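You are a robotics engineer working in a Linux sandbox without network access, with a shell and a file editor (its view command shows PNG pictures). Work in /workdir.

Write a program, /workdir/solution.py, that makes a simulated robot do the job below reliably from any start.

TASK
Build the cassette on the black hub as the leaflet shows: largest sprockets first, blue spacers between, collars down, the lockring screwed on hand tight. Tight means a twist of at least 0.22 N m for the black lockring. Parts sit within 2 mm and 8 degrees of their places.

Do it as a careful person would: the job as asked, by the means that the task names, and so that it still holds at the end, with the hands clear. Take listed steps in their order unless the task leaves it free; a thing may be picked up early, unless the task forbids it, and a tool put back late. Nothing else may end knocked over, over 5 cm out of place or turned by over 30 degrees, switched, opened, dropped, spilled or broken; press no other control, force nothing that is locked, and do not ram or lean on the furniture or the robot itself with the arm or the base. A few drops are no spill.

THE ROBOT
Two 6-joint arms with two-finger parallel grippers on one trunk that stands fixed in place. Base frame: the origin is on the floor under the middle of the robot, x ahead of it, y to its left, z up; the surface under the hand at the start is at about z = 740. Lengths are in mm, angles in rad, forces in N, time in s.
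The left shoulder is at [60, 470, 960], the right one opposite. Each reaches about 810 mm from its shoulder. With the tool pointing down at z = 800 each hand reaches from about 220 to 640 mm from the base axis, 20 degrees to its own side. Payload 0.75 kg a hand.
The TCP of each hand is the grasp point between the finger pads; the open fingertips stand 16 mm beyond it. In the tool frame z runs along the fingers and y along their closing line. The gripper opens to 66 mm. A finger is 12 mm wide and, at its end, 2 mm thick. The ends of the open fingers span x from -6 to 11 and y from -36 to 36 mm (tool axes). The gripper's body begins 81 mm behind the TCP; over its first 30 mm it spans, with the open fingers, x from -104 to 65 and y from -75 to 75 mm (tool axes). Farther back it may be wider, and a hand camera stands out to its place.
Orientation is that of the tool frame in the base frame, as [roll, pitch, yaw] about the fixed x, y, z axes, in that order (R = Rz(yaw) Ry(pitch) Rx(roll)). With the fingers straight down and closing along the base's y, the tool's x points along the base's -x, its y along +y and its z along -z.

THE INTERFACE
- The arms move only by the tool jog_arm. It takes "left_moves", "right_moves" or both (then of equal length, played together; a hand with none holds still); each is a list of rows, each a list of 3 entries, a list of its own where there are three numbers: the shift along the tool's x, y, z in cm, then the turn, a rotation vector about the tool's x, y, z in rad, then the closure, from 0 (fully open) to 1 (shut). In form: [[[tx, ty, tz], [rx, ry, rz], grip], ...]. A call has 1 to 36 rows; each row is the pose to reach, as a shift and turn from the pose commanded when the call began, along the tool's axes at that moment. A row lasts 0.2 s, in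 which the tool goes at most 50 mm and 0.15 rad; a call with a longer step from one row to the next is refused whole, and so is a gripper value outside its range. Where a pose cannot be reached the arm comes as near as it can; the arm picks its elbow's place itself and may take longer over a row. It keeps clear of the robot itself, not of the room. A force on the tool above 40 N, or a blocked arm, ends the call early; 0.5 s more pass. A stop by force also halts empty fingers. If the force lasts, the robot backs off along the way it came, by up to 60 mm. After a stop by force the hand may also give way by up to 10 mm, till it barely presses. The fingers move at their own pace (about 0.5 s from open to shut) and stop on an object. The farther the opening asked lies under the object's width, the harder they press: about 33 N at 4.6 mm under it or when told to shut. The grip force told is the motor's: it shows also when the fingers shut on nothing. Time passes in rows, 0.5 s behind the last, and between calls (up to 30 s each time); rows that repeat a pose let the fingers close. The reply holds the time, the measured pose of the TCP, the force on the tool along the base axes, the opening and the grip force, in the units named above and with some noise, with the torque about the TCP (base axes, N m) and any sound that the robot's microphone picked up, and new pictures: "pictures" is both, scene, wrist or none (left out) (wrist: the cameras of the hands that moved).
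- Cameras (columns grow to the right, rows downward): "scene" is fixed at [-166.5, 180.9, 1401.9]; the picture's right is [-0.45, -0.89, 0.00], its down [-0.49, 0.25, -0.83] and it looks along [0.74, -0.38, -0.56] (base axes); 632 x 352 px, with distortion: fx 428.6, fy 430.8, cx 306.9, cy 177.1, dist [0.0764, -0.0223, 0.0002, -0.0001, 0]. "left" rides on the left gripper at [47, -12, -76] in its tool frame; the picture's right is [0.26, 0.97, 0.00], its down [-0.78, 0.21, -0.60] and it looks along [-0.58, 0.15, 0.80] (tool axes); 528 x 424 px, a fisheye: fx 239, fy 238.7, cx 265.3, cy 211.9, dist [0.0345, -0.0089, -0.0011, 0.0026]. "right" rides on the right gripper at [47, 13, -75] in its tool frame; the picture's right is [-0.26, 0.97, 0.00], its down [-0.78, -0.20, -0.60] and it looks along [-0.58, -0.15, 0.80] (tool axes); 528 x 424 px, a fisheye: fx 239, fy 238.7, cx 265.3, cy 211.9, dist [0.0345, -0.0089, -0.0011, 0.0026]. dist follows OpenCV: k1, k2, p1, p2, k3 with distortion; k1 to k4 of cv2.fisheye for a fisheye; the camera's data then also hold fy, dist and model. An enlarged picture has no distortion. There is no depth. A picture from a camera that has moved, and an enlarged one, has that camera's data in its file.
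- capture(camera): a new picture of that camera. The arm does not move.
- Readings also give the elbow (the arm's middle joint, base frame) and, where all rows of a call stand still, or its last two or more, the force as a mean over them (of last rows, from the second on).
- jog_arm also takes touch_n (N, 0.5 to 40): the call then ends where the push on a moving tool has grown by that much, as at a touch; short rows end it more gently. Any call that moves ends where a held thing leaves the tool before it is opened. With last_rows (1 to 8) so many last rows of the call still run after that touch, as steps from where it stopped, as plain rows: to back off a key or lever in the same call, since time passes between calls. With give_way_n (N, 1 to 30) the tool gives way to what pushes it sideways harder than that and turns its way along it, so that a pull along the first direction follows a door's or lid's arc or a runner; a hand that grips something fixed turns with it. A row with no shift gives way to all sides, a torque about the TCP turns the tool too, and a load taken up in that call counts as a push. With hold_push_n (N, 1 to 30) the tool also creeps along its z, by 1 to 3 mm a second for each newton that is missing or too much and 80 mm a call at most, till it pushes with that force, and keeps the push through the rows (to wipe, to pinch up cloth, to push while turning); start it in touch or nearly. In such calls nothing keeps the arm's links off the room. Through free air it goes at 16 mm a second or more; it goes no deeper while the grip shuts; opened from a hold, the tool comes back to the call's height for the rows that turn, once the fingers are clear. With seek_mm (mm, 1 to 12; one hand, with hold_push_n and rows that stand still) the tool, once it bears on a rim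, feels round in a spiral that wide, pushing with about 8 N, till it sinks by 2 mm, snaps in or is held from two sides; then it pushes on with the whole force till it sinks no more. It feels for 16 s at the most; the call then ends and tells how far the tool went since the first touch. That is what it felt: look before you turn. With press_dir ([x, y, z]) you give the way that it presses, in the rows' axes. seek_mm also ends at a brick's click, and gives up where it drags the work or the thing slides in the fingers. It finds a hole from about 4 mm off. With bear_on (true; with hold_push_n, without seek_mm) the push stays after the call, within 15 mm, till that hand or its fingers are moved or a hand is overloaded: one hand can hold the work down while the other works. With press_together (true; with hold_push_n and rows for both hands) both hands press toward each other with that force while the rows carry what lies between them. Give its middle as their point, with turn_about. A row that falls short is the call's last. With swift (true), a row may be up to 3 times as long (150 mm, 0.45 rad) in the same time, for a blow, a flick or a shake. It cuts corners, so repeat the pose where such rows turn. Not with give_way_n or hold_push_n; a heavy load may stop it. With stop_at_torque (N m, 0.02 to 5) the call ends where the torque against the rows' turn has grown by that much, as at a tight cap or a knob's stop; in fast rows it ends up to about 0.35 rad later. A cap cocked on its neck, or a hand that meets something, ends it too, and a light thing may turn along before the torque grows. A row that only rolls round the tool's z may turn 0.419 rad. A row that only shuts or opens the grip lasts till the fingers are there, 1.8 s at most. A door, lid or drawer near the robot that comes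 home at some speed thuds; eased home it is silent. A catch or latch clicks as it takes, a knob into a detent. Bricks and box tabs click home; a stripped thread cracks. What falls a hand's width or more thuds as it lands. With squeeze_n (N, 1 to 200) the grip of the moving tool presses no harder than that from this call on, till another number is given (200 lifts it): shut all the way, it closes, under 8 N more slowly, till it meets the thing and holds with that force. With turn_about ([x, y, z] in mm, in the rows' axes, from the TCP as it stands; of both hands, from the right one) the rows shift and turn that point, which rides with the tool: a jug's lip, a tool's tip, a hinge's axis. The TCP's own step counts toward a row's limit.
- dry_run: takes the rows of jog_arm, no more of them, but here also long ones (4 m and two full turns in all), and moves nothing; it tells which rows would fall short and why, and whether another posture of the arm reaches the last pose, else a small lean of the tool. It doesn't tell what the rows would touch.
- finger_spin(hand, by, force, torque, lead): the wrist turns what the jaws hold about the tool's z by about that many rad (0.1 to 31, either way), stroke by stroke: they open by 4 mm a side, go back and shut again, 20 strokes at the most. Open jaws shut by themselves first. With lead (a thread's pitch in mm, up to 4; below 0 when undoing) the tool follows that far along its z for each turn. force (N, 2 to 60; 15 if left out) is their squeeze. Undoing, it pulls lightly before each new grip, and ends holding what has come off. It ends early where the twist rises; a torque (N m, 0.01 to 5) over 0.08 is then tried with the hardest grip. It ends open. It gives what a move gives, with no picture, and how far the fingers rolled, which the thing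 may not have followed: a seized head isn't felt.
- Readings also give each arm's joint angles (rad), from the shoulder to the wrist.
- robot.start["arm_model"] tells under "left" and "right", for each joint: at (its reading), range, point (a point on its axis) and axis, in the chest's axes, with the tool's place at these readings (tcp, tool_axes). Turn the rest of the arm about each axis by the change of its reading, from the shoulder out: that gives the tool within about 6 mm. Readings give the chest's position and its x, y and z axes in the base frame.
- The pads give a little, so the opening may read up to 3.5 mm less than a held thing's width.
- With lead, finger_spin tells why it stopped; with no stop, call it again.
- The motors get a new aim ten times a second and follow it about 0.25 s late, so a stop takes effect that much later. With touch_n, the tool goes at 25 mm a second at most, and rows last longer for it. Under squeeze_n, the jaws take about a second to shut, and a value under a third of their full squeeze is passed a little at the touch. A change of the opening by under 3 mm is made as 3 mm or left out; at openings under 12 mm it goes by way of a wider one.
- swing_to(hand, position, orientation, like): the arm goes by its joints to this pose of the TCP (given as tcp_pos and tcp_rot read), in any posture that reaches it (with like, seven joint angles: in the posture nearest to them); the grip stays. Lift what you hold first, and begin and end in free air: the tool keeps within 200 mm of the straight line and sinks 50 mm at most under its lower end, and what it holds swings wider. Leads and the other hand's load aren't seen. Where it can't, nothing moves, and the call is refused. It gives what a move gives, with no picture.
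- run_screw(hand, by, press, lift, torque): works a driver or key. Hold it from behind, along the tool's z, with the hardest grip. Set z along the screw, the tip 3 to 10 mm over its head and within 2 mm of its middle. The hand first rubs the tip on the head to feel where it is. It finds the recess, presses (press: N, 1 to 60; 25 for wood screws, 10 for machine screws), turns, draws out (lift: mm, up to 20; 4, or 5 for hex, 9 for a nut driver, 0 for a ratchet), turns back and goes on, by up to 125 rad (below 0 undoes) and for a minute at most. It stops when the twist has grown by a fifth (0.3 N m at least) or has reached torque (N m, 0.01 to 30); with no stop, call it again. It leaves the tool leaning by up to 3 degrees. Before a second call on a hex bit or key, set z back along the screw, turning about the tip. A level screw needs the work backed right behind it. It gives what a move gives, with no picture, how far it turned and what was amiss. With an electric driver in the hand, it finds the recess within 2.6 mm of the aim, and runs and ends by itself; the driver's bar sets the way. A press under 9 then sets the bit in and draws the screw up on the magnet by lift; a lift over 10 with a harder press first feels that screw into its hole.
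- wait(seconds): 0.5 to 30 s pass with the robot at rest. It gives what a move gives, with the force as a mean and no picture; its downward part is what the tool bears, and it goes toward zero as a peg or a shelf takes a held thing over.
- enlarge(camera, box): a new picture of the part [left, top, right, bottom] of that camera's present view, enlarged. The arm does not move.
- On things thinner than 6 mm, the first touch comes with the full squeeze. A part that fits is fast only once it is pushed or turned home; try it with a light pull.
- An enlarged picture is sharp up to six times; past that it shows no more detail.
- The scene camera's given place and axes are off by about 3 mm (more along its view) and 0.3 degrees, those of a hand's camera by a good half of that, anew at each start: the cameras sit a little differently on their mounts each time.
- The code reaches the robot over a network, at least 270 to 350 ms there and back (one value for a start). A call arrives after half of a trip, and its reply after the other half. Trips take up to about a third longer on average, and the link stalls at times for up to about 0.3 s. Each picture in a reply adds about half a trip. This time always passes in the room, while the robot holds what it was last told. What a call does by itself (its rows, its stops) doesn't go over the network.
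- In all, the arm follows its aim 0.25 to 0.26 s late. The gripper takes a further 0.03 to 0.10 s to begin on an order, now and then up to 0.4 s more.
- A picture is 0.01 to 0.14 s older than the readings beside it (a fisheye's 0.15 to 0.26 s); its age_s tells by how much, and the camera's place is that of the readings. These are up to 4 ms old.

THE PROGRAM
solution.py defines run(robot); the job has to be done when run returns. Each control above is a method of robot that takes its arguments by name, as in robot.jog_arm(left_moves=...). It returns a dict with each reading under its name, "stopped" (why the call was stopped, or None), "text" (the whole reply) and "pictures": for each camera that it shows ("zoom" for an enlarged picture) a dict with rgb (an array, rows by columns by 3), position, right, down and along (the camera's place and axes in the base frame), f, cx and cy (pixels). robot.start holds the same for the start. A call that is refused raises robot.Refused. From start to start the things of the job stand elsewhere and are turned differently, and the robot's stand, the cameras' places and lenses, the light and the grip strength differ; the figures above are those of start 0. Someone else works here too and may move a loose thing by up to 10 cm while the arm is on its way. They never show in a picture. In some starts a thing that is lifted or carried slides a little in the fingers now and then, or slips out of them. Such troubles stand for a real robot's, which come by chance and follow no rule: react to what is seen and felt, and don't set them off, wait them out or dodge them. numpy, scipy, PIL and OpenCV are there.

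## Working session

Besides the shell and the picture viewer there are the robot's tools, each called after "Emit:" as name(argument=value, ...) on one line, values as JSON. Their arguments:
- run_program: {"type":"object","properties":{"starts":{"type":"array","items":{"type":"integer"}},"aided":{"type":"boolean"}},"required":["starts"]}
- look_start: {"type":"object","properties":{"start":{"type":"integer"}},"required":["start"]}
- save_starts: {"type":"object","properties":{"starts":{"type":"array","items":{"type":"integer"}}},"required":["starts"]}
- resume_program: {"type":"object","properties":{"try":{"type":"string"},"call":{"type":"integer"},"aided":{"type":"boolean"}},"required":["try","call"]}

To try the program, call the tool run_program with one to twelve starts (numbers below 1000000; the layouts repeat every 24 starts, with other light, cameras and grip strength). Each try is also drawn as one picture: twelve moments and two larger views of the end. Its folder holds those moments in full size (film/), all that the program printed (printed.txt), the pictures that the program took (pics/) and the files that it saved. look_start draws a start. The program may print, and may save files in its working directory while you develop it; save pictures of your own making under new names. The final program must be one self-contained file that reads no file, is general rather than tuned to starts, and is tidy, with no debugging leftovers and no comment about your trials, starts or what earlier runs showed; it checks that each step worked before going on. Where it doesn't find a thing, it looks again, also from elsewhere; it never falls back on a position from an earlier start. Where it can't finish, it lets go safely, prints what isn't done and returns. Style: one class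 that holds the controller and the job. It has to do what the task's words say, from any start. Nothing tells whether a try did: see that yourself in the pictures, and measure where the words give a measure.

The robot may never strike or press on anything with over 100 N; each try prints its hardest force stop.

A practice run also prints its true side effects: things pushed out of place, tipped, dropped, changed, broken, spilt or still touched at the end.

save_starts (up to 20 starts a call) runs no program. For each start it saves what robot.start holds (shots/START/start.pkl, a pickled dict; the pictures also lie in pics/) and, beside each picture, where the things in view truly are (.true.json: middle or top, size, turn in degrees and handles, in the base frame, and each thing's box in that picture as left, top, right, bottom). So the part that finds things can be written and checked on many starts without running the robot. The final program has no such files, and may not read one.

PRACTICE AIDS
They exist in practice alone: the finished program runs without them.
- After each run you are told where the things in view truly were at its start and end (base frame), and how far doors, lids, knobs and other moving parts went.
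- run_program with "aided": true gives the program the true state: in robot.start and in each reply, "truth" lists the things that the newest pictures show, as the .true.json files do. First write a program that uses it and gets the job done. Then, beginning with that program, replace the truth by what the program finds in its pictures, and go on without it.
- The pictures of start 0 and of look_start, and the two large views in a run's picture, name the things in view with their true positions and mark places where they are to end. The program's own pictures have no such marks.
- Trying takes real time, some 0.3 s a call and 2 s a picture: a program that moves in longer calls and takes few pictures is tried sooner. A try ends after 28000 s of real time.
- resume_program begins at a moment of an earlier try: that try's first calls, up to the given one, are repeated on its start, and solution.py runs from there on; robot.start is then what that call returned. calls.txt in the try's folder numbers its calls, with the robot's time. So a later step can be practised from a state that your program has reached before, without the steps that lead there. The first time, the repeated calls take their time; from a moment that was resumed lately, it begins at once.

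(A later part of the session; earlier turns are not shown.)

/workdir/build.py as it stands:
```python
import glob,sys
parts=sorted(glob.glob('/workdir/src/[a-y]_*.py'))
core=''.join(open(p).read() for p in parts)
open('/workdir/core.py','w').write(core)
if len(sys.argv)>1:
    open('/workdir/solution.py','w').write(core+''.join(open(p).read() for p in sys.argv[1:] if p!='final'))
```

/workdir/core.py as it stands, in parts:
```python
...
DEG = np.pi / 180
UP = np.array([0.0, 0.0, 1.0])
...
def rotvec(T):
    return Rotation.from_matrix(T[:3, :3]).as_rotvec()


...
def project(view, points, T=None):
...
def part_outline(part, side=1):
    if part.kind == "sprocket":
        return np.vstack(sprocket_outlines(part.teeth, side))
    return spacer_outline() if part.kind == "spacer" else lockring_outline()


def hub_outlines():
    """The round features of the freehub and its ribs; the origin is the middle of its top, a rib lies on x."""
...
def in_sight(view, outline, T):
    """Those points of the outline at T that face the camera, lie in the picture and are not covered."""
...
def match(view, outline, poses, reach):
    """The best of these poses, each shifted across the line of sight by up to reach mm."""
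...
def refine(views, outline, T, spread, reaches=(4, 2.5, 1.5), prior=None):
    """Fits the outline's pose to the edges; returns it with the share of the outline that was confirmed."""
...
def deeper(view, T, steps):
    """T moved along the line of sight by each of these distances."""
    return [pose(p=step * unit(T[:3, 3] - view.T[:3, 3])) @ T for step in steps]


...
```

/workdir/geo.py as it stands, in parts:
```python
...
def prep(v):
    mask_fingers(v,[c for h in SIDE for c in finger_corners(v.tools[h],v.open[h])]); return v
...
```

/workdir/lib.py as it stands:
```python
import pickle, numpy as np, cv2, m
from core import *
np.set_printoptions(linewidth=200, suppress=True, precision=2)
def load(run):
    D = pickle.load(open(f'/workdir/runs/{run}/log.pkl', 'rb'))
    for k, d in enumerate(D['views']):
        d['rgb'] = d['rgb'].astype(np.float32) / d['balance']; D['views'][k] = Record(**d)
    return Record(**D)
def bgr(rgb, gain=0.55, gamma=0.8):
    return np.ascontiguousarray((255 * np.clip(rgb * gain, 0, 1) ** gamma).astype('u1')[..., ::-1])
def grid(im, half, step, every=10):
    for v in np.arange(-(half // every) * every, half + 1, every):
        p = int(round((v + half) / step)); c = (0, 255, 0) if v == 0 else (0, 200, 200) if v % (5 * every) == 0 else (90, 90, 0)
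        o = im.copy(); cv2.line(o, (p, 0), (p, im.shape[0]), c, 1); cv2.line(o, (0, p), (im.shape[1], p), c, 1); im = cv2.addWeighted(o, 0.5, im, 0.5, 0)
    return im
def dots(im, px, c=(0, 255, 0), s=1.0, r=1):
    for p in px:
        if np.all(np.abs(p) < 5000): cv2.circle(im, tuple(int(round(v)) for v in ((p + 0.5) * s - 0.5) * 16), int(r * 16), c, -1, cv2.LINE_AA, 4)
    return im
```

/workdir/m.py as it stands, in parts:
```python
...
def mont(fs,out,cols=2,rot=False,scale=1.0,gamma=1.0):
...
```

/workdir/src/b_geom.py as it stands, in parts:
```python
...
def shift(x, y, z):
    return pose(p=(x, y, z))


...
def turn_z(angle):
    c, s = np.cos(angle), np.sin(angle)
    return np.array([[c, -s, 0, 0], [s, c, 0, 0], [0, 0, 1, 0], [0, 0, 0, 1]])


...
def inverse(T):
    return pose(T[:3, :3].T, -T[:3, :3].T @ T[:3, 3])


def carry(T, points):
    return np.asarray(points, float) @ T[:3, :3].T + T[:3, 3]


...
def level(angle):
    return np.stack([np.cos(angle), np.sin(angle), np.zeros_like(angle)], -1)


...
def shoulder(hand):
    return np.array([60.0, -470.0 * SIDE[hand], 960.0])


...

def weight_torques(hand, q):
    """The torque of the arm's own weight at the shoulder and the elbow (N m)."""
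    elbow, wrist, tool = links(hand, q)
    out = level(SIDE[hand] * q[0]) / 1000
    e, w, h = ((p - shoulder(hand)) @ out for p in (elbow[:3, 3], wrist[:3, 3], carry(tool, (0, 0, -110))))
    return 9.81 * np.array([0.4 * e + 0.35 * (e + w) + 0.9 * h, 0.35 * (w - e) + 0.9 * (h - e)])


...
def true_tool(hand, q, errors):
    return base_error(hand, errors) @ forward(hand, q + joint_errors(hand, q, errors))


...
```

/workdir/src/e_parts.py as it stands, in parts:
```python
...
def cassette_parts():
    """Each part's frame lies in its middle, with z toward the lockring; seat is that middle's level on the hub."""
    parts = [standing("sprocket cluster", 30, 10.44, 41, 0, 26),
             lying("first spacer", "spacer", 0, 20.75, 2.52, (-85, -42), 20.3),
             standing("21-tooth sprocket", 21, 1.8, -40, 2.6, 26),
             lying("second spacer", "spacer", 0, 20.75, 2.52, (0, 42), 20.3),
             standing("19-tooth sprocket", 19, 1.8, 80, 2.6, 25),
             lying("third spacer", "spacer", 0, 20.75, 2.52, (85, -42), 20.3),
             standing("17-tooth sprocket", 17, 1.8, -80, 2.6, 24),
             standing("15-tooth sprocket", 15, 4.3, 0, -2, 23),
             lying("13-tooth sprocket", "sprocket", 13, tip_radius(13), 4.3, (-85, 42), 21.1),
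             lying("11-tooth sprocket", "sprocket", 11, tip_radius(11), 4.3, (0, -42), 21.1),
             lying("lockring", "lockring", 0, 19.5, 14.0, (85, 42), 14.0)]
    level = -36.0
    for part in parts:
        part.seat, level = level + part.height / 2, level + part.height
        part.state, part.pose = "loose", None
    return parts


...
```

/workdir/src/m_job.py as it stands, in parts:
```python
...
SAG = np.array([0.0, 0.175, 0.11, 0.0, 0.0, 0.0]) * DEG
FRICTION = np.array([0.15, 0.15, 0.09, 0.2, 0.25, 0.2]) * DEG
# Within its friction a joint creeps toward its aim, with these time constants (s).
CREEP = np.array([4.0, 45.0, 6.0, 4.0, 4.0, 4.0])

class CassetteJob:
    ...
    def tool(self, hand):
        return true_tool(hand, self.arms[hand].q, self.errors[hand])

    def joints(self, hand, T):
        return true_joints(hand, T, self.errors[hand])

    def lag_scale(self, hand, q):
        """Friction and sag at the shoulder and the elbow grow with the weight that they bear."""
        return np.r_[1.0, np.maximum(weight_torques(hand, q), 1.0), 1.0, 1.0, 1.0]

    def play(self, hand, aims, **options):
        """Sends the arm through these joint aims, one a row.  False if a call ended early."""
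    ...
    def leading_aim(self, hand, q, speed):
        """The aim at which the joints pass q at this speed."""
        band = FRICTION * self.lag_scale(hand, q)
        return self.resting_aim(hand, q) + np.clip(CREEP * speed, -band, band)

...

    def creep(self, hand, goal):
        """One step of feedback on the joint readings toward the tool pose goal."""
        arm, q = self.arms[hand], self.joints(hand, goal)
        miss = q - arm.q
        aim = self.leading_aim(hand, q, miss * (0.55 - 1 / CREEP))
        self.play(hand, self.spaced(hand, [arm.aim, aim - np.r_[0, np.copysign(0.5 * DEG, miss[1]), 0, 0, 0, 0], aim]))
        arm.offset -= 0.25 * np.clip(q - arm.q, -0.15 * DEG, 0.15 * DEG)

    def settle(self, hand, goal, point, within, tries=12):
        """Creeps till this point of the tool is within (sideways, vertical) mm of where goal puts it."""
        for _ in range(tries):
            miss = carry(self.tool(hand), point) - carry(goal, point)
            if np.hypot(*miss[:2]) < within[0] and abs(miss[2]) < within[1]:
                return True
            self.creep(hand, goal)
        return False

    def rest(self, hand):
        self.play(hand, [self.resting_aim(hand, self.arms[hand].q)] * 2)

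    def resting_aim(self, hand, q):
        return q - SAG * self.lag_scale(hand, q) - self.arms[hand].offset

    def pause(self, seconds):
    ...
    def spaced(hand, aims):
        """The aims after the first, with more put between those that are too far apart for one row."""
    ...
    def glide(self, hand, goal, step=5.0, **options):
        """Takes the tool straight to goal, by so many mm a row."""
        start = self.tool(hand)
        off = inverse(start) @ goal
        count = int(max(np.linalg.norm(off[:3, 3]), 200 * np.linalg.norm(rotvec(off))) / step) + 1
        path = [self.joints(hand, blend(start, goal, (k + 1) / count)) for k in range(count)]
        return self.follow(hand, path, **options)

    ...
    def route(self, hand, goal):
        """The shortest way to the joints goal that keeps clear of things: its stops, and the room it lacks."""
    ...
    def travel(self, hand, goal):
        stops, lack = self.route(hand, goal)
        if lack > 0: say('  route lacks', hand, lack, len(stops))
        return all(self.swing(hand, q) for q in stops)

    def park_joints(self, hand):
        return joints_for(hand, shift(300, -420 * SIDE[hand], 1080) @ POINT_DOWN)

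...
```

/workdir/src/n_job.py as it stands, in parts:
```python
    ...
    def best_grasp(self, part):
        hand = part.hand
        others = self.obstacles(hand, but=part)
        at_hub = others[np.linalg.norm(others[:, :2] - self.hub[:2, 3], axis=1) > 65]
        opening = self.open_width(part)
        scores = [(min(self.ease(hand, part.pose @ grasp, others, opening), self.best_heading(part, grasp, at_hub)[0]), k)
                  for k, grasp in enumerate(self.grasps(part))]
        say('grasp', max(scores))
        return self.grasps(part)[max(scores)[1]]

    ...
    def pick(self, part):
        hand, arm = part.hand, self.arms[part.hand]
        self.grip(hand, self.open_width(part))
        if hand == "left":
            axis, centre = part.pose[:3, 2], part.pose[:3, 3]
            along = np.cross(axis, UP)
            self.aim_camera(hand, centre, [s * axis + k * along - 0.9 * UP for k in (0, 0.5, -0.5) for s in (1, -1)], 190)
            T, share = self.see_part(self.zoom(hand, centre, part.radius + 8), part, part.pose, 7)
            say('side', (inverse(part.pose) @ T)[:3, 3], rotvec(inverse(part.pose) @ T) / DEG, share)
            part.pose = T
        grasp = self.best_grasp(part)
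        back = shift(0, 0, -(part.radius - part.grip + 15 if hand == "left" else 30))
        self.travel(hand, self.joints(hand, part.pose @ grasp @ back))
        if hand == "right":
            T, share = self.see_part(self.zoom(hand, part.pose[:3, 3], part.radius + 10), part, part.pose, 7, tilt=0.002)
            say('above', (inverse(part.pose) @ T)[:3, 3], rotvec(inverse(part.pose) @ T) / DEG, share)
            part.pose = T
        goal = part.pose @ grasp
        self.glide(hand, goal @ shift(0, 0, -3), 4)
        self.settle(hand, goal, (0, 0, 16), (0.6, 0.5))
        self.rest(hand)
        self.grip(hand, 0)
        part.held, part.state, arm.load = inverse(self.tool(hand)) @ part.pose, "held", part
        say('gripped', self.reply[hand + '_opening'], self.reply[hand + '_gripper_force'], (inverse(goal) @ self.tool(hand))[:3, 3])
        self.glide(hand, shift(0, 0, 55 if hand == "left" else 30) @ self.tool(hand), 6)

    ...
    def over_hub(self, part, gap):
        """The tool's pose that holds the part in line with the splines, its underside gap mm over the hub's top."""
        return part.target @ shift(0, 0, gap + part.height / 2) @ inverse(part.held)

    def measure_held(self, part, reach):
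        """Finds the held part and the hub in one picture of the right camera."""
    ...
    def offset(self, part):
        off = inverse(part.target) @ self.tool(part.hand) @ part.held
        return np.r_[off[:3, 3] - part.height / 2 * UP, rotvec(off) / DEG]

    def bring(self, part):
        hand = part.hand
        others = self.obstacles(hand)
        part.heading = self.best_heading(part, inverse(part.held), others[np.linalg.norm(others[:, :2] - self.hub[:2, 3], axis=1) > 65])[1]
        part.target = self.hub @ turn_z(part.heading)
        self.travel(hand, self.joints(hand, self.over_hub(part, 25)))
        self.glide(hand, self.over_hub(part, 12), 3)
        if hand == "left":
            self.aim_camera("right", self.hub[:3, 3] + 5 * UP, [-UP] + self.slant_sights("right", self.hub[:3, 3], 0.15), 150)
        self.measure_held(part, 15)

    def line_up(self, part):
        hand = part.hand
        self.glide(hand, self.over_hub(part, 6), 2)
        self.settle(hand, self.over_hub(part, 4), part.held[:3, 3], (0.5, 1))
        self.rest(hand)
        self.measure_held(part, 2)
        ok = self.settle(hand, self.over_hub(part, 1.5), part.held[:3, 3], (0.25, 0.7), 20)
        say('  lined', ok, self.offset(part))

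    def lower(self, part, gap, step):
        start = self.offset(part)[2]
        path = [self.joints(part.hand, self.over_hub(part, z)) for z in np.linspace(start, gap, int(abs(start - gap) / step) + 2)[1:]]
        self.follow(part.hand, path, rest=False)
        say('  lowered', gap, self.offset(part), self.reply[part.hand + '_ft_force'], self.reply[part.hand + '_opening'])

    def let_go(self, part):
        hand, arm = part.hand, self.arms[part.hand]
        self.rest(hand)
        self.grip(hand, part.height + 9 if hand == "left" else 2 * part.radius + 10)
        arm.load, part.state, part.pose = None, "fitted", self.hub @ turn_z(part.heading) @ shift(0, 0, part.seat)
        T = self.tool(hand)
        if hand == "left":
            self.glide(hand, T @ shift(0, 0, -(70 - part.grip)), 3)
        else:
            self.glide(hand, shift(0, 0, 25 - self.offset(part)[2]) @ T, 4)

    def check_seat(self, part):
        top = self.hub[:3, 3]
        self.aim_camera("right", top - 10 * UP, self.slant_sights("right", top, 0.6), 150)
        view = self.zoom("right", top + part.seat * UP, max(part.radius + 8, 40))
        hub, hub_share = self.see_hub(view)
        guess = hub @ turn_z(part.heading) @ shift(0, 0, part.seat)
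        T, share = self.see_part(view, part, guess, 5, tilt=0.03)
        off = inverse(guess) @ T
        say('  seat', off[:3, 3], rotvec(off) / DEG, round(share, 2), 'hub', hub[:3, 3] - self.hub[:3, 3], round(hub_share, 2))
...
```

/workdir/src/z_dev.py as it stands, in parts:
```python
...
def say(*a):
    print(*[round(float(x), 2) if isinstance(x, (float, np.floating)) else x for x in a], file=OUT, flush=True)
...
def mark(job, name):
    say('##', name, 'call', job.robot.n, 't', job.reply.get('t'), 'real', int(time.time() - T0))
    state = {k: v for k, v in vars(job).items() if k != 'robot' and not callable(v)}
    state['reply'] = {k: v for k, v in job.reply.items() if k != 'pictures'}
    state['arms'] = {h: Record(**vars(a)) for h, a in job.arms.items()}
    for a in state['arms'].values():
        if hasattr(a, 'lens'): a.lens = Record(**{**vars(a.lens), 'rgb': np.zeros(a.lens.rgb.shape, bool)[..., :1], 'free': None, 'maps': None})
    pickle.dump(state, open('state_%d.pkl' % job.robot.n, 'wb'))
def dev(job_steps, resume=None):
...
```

View /workdir/v/m.png

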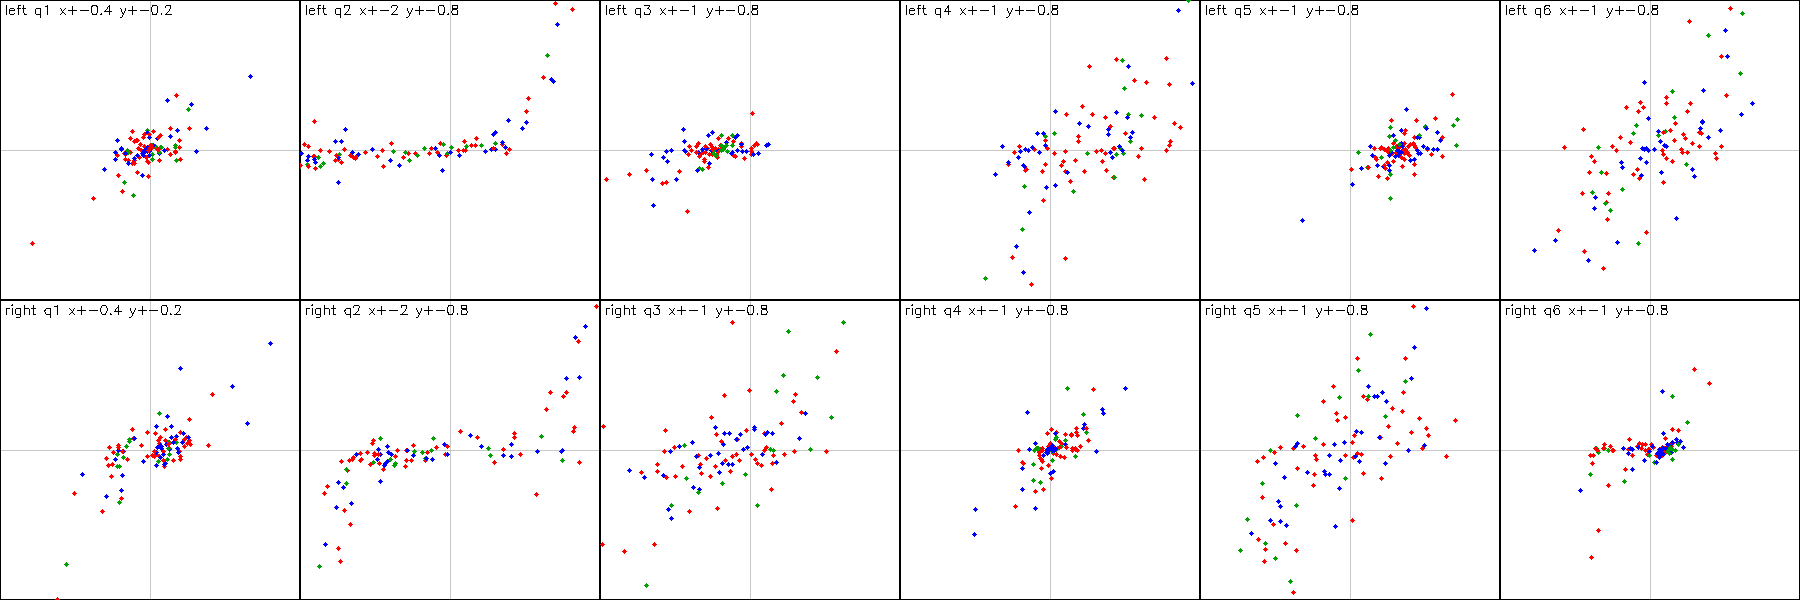

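```bash
cd /workdir && python3 - <<'E'
s=open('src/m_job.py').read()
s=s.replace("FRICTION = np.array([0.15, 0.15, 0.09, 0.2, 0.25, 0.2]) * DEG","FRICTION = np.array([0.13, 0.145, 0.09, 0.2, 0.25, 0.2]) * DEG")
s=s.replace("CREEP = np.array([4.0, 45.0, 6.0, 4.0, 4.0, 4.0])","CREEP = np.array([4.0, 35.0, 6.0, 4.0, 4.0, 4.0])")
s=s.replace('''        return np.r_[1.0, np.maximum(weight_torques(hand, q), 1.0), 1.0, 1.0, 1.0]
''','''        load = self.arms[hand].load
        return np.r_[1.0, np.maximum(weight_torques(hand, q, extra * load.mass if load else 0.0), 1.0), 1.0, 1.0, 1.0]
''').replace("def lag_scale(self, hand, q):","def lag_scale(self, hand, q, extra=1.0):")
s=s.replace("return q - SAG * self.lag_scale(hand, q) - self.arms[hand].offset","return q - SAG * self.lag_scale(hand, q, 1.6) - self.arms[hand].offset")
a=s.index('    def creep('); b=s.index('    def rest(')
s=s[:a]+'''    def creep(self, hand, goal):
        """One step of feedback on the joint readings toward the joints goal; it learns where the joints hang."""
        arm = self.arms[hand]
        before, band = arm.q, FRICTION * self.lag_scale(hand, goal)
        miss = goal - before
        limit = band * np.where(np.abs(miss) > 0.2 * DEG, 0.95, 0.7)
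        lead = np.clip(miss * (CREEP - 1) / 3, -limit, limit)
        self.play(hand, self.spaced(hand, [arm.aim, self.resting_aim(hand, goal) + lead]))
        arm.offset += np.r_[1, 0, 1, 1, 1, 1] * 0.15 * np.clip((arm.q - before) * CREEP - miss - lead, -band, band)

    def settle(self, hand, goal, point, sideways, heights, lift=0.0, tries=12):
        """Creeps till this point of the tool is within sideways mm of where the pose goal puts it, and within
        heights above that.  With lift, the shoulder alone keeps the tool so many mm higher."""
        q, aim = self.joints(hand, goal), carry(goal, point)
        rise = carry(true_tool(hand, q - SHOULDER, self.errors[hand]), point) - aim
        for _ in range(tries):
            miss = carry(self.tool(hand), point) - aim
            if np.linalg.norm(miss - rise * miss[2] / rise[2]) < sideways and heights[0] < miss[2] < heights[1]:
                return True
            self.creep(hand, q - SHOULDER * lift / rise[2])
        return False

'''+s[b:]
s=s.replace("CREEP = np","SHOULDER = np.array([0, 0.1, 0, 0, 0, 0]) * DEG\nCREEP = np")
s=s.replace('''        stops, lack = self.route(hand, goal)
''','''        stops, lack = self.route(hand, goal)
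        self.arms[hand].offset = np.zeros(6)
''')
open('src/m_job.py','w').write(s)
s=open('src/b_geom.py').read()
s=s.replace('''def weight_torques(hand, q):
    """The torque of the arm's own weight at the shoulder and the elbow (N m)."""''','''def weight_torques(hand, q, load=0.0):
    """The torque of the arm's weight and of a load (kg) at the shoulder and the elbow (N m)."""''')
s=s.replace('''    e, w, h = ((p - shoulder(hand)) @ out for p in (elbow[:3, 3], wrist[:3, 3], carry(tool, (0, 0, -110))))
    return 9.81 * np.array([0.4 * e + 0.35 * (e + w) + 0.9 * h, 0.35 * (w - e) + 0.9 * (h - e)])''','''    e, w, h, t = (np.vstack([elbow[:3, 3], wrist[:3, 3], carry(tool, [(0, 0, -110), (0, 0, 40)])]) - shoulder(hand)) @ out
    return 9.81 * np.array([0.4 * e + 0.35 * (e + w) + 0.9 * h + load * t, 0.35 * (w - e) + 0.9 * (h - e) + load * (t - e)])''')
open('src/b_geom.py','w').write(s)
s=open('src/e_parts.py').read()
s=s.replace('''        part.state, part.pose = "loose", None
''','''        part.state, part.pose, part.mass = "loose", None, 0.3 if part.teeth == 30 else 0.002 * part.teeth
''')
open('src/e_parts.py','w').write(s)
s=open('src/n_job.py').read()
s=s.replace("self.settle(hand, goal, (0, 0, 16), (0.6, 0.5))","self.settle(hand, goal, (0, 0, 16), 0.7, (-1.5, 1.5) if hand == 'left' else (-0.6, 0.6))")
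a=s.index('    def line_up('); b=s.index('    def lower(')
s=s[:a]+'''    def line_up(self, part):
        hand = part.hand
        self.settle(hand, self.over_hub(part, 0), part.held[:3, 3], 0.8, (1, 9), 4, 6)
        self.rest(hand)
        self.measure_held(part, 2)
        ok = self.settle(hand, self.over_hub(part, -0.5), part.held[:3, 3], 0.3, (0.5, 6), 3, 20)
        say('  lined', ok, self.offset(part))

    def press(self, part, depth, shifts):
        """Lowers the part by the shoulder alone till it would be depth mm deep, through these (x, y, twist) shifts."""
        hand, arm = part.hand, self.arms[part.hand]
        q = self.joints(hand, self.over_hub(part, -0.5))
        sink = SHOULDER / (self.over_hub(part, -0.5) @ part.held - true_tool(hand, q - SHOULDER, self.errors[hand]) @ part.held)[2, 3]
        start, aims = -self.offset(part)[2], []
        for k, (x, y, twist) in enumerate(shifts):
            T = part.target @ shift(x, y, part.height / 2 - 0.5) @ turn_z(twist) @ inverse(part.held)
            q = self.joints(hand, T) + sink * (min(start + k + 1, depth) - 0.5)
            aims.append(self.leading_aim(hand, q, SHOULDER * 10))
        self.play(hand, self.spaced(hand, [arm.aim] + aims))
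        say('  pressed', depth, self.offset(part), self.reply[hand + '_ft_force'], self.reply[hand + '_opening'])

    def enter(self, part):
        self.press(part, 6, [(0, 0, 0)] * 10)
        centre = np.zeros(2)
        for radius in (1.0, 1.5, 2.0, 2.5, 3.0, 3.5):
            if self.offset(part)[2] < -3:
                return True
            centre = 0.7 * centre - 2 * self.offset(part)[:2]
            angles = np.arange(1, 13) * np.pi / 5
            fade = np.minimum(1, np.arange(11, -1, -1) / 2)
            self.press(part, 6, np.c_[centre + radius * fade[:, None] * level(angles)[:, :2], fade * radius * DEG * np.sin(2 * angles)])
        return self.offset(part)[2] < -3

'''+s[b:]
s=s.replace("self.glide(hand, self.over_hub(part, 12), 3)","self.glide(hand, self.over_hub(part, 13), 3)").replace('''        hand = part.hand
        self.settle(hand, self.over_hub(part, 0)''','''        hand = part.hand
        self.glide(hand, self.over_hub(part, 7), 2)
        self.settle(hand, self.over_hub(part, 0)''')
open('src/n_job.py','w').write(s)
E
cat > x4.py <<'E'
def steps(j):
    for p, d in zip(j.parts, cassette_parts()): p.mass = d.mass
    _c = j.creep
    def creep(hand, goal):
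        _c(hand, goal); say('     c', j.tool(hand)[:3, 3] - true_tool(hand, goal, j.errors[hand])[:3, 3], (j.arms[hand].q - goal) / DEG)
    j.creep = creep
    for part in j.parts[:4]:
        hand = part.hand; other = 'right' if hand == 'left' else 'left'
        if part.state == 'fitted': continue
        if part.state == 'loose':
            j.travel(other, j.park_joints(other))
            j.pick(part); j.bring(part); mark(j, 'brought ' + part.name)
        j.line_up(part)
        ok = j.enter(part)
        j.measure_held(part, 2)
        if not ok: return
        j.lower(part, {30: -32, 21: -12, 0: part.seat}[part.teeth], 1.2)
        j.measure_held(part, 2)
        j.let_go(part)
        j.check_seat(part); mark(j, 'done ' + part.name)
run = dev(steps, ('020_start0', 64))
E
python3 build.py src/z_dev.py x4.py && python3 -c "import solution"
```

```text
(no output)
```

Emit:
resume_program(try="020_start0", call=64)

```text
start 0: the program ran to its end; ended at 198 s after 18 calls; force stops 0; side effects: cs t30 is still touched; picture: runs/022_start0/film.png
truly, at the start (base frame, mm): sprocket cluster middle [429.0, 17.0, 812.0], turned 105.0 degrees; blue spacer middle [427.0, -197.0, 763.0], turned -98.0 degrees; twenty-one-tooth sprocket middle [405.0, 94.0, 794.0], turned 15.0 degrees; blue spacer middle [404.0, -365.0, 763.0], turned -98.0 degrees; nineteen-tooth sprocket middle [437.0, -21.0, 790.0], turned 15.0 degrees; blue spacer middle [499.0, -292.0, 763.0], turned -98.0 degrees; seventeen-tooth sprocket middle [396.0, 133.0, 786.0], turned 15.0 degrees; fifteen-tooth sprocket middle [418.0, 57.0, 782.0], turned -75.0 degrees; thirteen-tooth sprocket middle [510.0, -208.0, 764.0], turned -98.0 degrees; eleven-tooth sprocket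 middle [416.0, -281.0, 764.0], turned -98.0 degrees; black lockring middle [488.0, -377.0, 757.0], turned -98.0 degrees; sprocket holder middle [418.0, 56.0, 759.0], turned -75.0 degrees; peg board middle [457.0, -287.0, 752.0], turned -98.0 degrees
truly, at the end (base frame, mm): sprocket cluster middle [511.0, -97.0, 903.0], turned -79.0 degrees; blue spacer middle [427.0, -197.0, 763.0], turned -98.0 degrees; twenty-one-tooth sprocket middle [405.0, 95.0, 794.0], turned 15.0 degrees; blue spacer middle [404.0, -365.0, 763.0], turned -98.0 degrees; nineteen-tooth sprocket middle [437.0, -21.0, 790.0], turned 15.0 degrees; blue spacer middle [499.0, -292.0, 763.0], turned -98.0 degrees; seventeen-tooth sprocket middle [395.0, 134.0, 786.0], turned 15.0 degrees; fifteen-tooth sprocket middle [419.0, 57.0, 782.0], turned -162.0 degrees; thirteen-tooth sprocket middle [510.0, -208.0, 764.0], turned -98.0 degrees; eleven-tooth sprocket middle [416.0, -281.0, 764.0], turned -98.0 degrees; black lockring middle [488.0, -377.0, 757.0], turned -98.0 degrees; sprocket holder middle [418.0, 57.0, 759.0], turned -75.0 degrees; cassette leaflet middle [743.0, -62.0, 873.0], turned -69.0 degrees; peg board middle [457.0, -287.0, 752.0], turned -98.0 degrees; yellow scrap tray middle [620.0, 290.0, 755.0], turned -90.0 degrees
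```

```bash
cd /workdir && cat runs/022_start0/dev.txt | cut -c1-200; cat runs/022_start0/printed.txt
```

```text
     c [-0.75 -0.62 -0.5 ] [ 0.03 -0.11 -0.02 -0.59 -0.4   0.05]
     c [-0.67 -0.51 -0.55] [ 0.01 -0.08 -0.04 -0.62 -0.33  0.43]
     c [-0.61 -0.45 -0.74] [ 0.01 -0.07 -0.03 -0.6  -0.36  0.41]
     c [-0.53 -0.4  -0.74] [-0.   -0.07 -0.03 -0.6  -0.36  0.41]
     c [-0.59 -0.4  -0.83] [-0.   -0.06 -0.04 -0.62 -0.34  0.42]
     c [-0.41 -0.57 -0.88] [-0.   -0.   -0.12 -0.6  -0.34  0.42]
  held [ 0.92  1.49 -2.97] [-0.34  0.58 -3.7 ] 0.08 hub [ 0.72 -0.62 -4.7 ] 0.29 off [1.97 1.08 4.5 ] [-0.34  0.73 -3.91]
     c [-0.31 -0.01 -0.86] [ 0.09 -0.16  0.19  0.12 -0.47  0.04]
  lined True [ 0.08 -0.03  1.27 -0.14  0.17  0.17]
  pressed 6 [ 0.23 -0.19  1.34 -0.2  -0.1  -0.02] [3.6, -5.6, 0.6] 10.2
  pressed 6 [0.12 0.81 0.71 0.08 0.07 0.07] [2.9, -3.7, 0.2] 10.2
  pressed 6 [ 0.85 -1.23  0.74  0.36 -0.08  0.15] [7.8, -11.0, 1.8] 10.3
  pressed 6 [-0.81  1.6   0.82 -0.03 -0.15  0.08] [2.0, -3.3, 2.0] 10.2
  pressed 6 [ 2.11 -1.69  0.8   0.15 -0.03  0.01] [2.8, -4.4, 0.7] 10.2
  pressed 6 [-0.49  0.06  0.71 -0.19 -0.33 -0.21] [5.4, -8.5, -0.3] 10.3
  pressed 6 [-0.45  1.23  0.71 -0.56 -0.44  0.03] [6.4, -8.6, 0.3] 10.3
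  held [-0.81 -1.45  1.83] [0.22 0.58 0.04] 0.08 hub [ 0.66 -0.83 -0.34] 0.54 off [-1.48 -0.13 -1.81] [-0.34  0.14  0.06]
```

```bash
cd /workdir && cat > show.py <<'E'
from geo import *
import sys
ims=[]
for a in sys.argv[1:]:
    r,_,sel=a.partition(':'); D=load(r)
    V=[v for v in D.views if not sel or any(int(x.split('-')[0])<=v.call<=int(x.split('-')[-1]) for x in sel.split(','))]
    for v in V:
        im=bgr(v.rgb,0.6,0.65); im=cv2.resize(im,None,fx=440/max(im.shape),fy=440/max(im.shape),interpolation=cv2.INTER_AREA); s=440/max(v.rgb.shape)
        prep(v)
        for o,T,c in getattr(v,'fits',[]): dots(im,project(v,carry(T,in_sight(v,o,T)[:,0])),c,s,0.6)
        cv2.putText(im,f'{r[:3]} {v.call} {v.hand}',(4,14),0,0.5,(0,255,255)); ims.append(im)
print(len(ims)); m.mont(ims[-16:],'v/m.png',min(4,len(ims)))
E
python3 show.py 020_start0:64-100 022_start0; python3 - <<'E'
from lib import *
D=load('022_start0')
for k,(n,a,r) in enumerate(D.log[:9]): print(k+65,n,r.get('t'),r.get('left_opening'),r.get('left_tcp_pos'),r.get('left_ft_force'))
E
```

```text
5
65 jog_arm 165.6 10.2 [499.7, -60.3, 920.5] [-1.9, 1.2, -4.5]
66 jog_arm 166.6 10.2 [500.4, -60.5, 920.5] [-8.6, 7.3, 2.1]
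67 jog_arm 167.6 10.2 [500.5, -60.4, 920.3] [-2.2, 1.2, -0.1]
68 jog_arm 168.7 10.2 [500.5, -60.3, 920.1] [-2.3, 2.2, -1.0]
69 jog_arm 169.7 10.2 [500.6, -60.3, 920.1] [-1.4, 2.1, -0.5]
70 jog_arm 170.8 10.2 [500.6, -60.3, 920.0] [-1.7, 1.2, -0.7]
71 jog_arm 171.8 10.2 [500.6, -60.3, 920.0] [-0.5, -0.5, -1.0]
72 jog_arm 173.0 10.2 [500.6, -60.3, 919.6] [1.6, -0.5, -5.8]
73 enlarge None None None None
```

View /workdir/v/m.png

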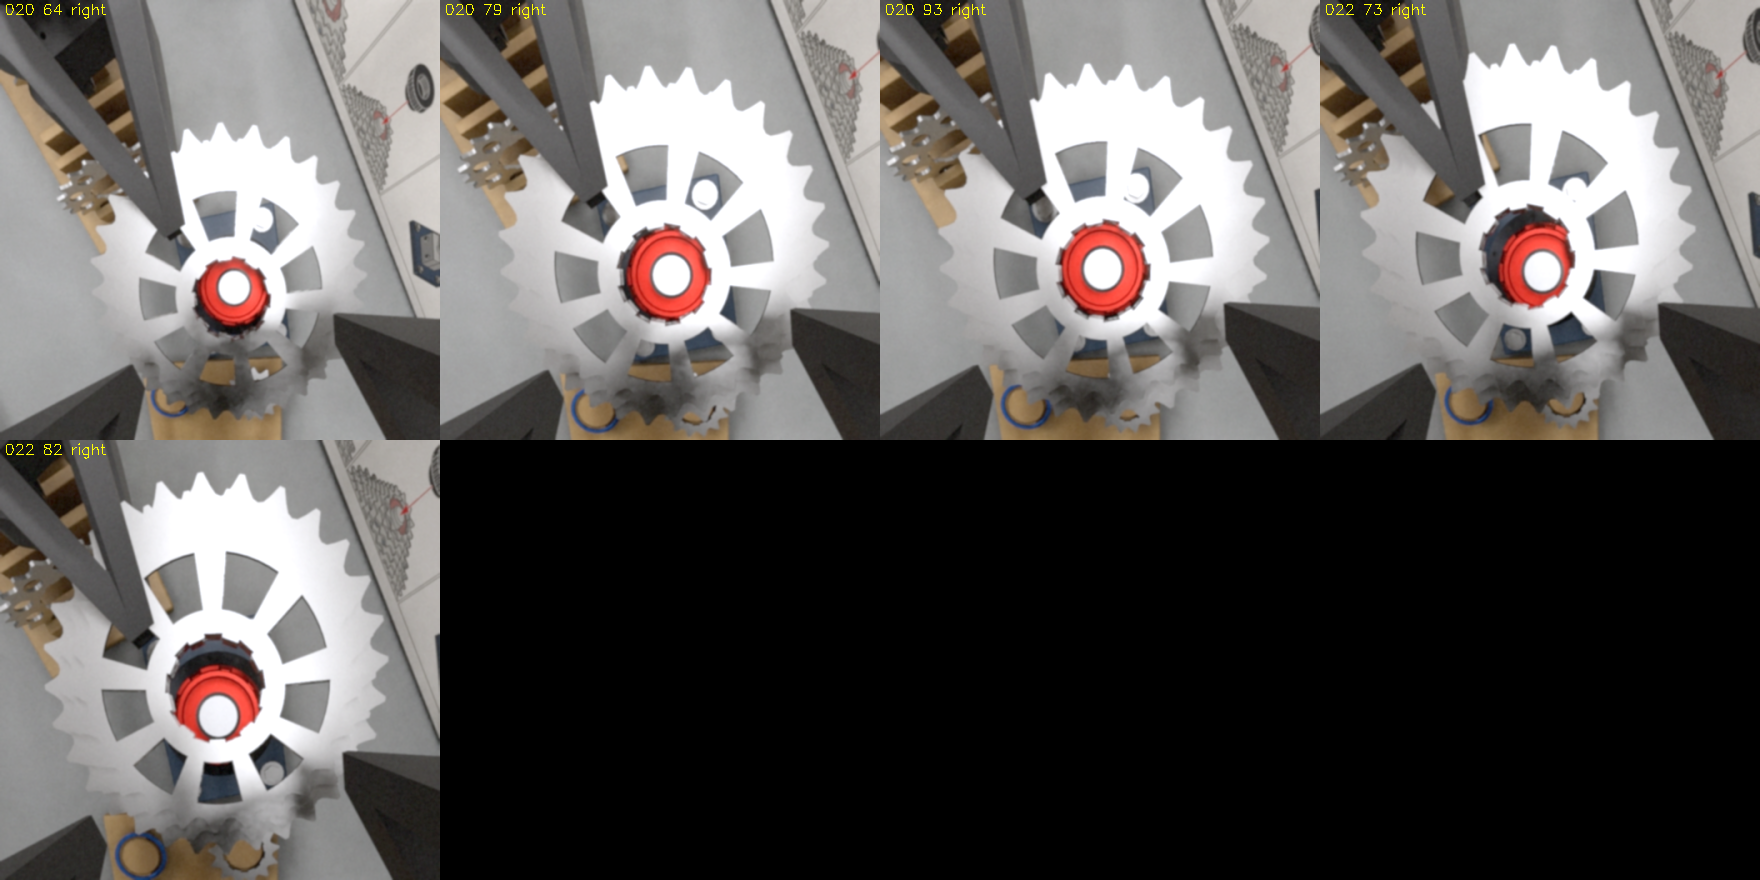

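```bash
cd /workdir && cat > t3.py <<'E'
from geo import *
S=pickle.load(open('runs/020_start0/state_64.pkl','rb')); part=S['parts'][0]; o=part_outline(part)
ho=np.vstack(hub_outlines())
for r,c in (('020_start0',64),('020_start0',79),('020_start0',93),('022_start0',73),('022_start0',82)):
    v=prep([v for v in load(r).views if v.call==c][0]); g=v.tools['left']@part.held
    T=match(v,o,[U@turn_z(a*DEG) for U in deeper(v,g,np.arange(-6,6.1,2)) for a in range(-20,21)],14)
    T,s=refine([v],o,T,[2,2,2,.02,.02,.05]); v.covers=[Record(T=T,height=10.4,inner=15.7,outer=60)]
    H=match(v,ho,deeper(v,S['hub'],np.arange(-6,6.1,2)),9); H,hs=refine([v],ho,H,[2,2,2,.001,.001,.001])
    h=inverse(v.tools['left'])@T; d=inverse(g)@T
    print(r,c,round(s,2),'held',h[:3,3],'rot',rotvec(d)/DEG,'tool',v.tools['left'][:3,3],'part-hub',T[:3,3]-H[:3,3]-5.2*UP,round(hs,2),H[:3,3])
E
python3 t3.py; sed -n '52,66p' runs/020_start0/calls.txt;  sed -n '52,66p' runs/022_start0/calls.txt
```

```text
020_start0 64 0.49 held [ 0.45  1.54 47.13] rot [-0.04  0.03 -0.  ] tool [506.6  -63.84 904.51] part-hub [-2.17 -4.47  1.91] 0.64 [ 523.91 -103.97  894.8 ]
020_start0 79 0.53 held [ 0.79  1.57 47.18] rot [-0.15 -0.19 -0.03] tool [505.45 -59.38 899.85] part-hub [-2.59  0.1  -0.73] 0.7 [ 523.68 -104.02  894.47]
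020_start0 93 0.54 held [ 0.54  1.69 47.27] rot [-0.12 -0.21 -0.05] tool [507.82 -60.83 899.41] part-hub [-0.03 -1.19 -0.87] 0.77 [ 523.91 -104.13  894.82]
022_start0 73 0.53 held [ 2.36  0.78 40.2 ] rot [ 0.08 -0.64 -0.98] tool [507.46 -60.4  902.94] part-hub [-4.49  5.12  3.44] 0.7 [ 523.78 -104.01  894.35]
022_start0 82 0.56 held [-3.12  1.42 41.47] rot [-0.   -1.05  7.45] tool [504.57 -59.23 898.34] part-hub [ 0.69  8.19 -1.07] 0.67 [ 523.86 -103.92  894.39]
52 134.3 s jog_arm
53 135.5 s jog_arm
54 136.8 s jog_arm
55 138.0 s jog_arm
56 139.7 s jog_arm
57 143.1 s jog_arm
58 146.2 s jog_arm
59 150.7 s jog_arm
60 154.5 s jog_arm
61 156.3 s jog_arm
62 160.9 s jog_arm
63 162.3 s jog_arm
64 162.6 s enlarge
65 165.8 s jog_arm
66 167.0 s jog_arm
52 134.3 s jog_arm
53 135.5 s jog_arm
54 136.8 s jog_arm
55 138.0 s jog_arm
56 139.7 s jog_arm
57 143.1 s jog_arm
58 146.2 s jog_arm
59 150.7 s jog_arm
60 154.5 s jog_arm
61 156.3 s jog_arm
62 160.9 s jog_arm
63 162.3 s jog_arm
64 162.7 s enlarge
65 165.6 s jog_arm
66 166.6 s jog_arm
```

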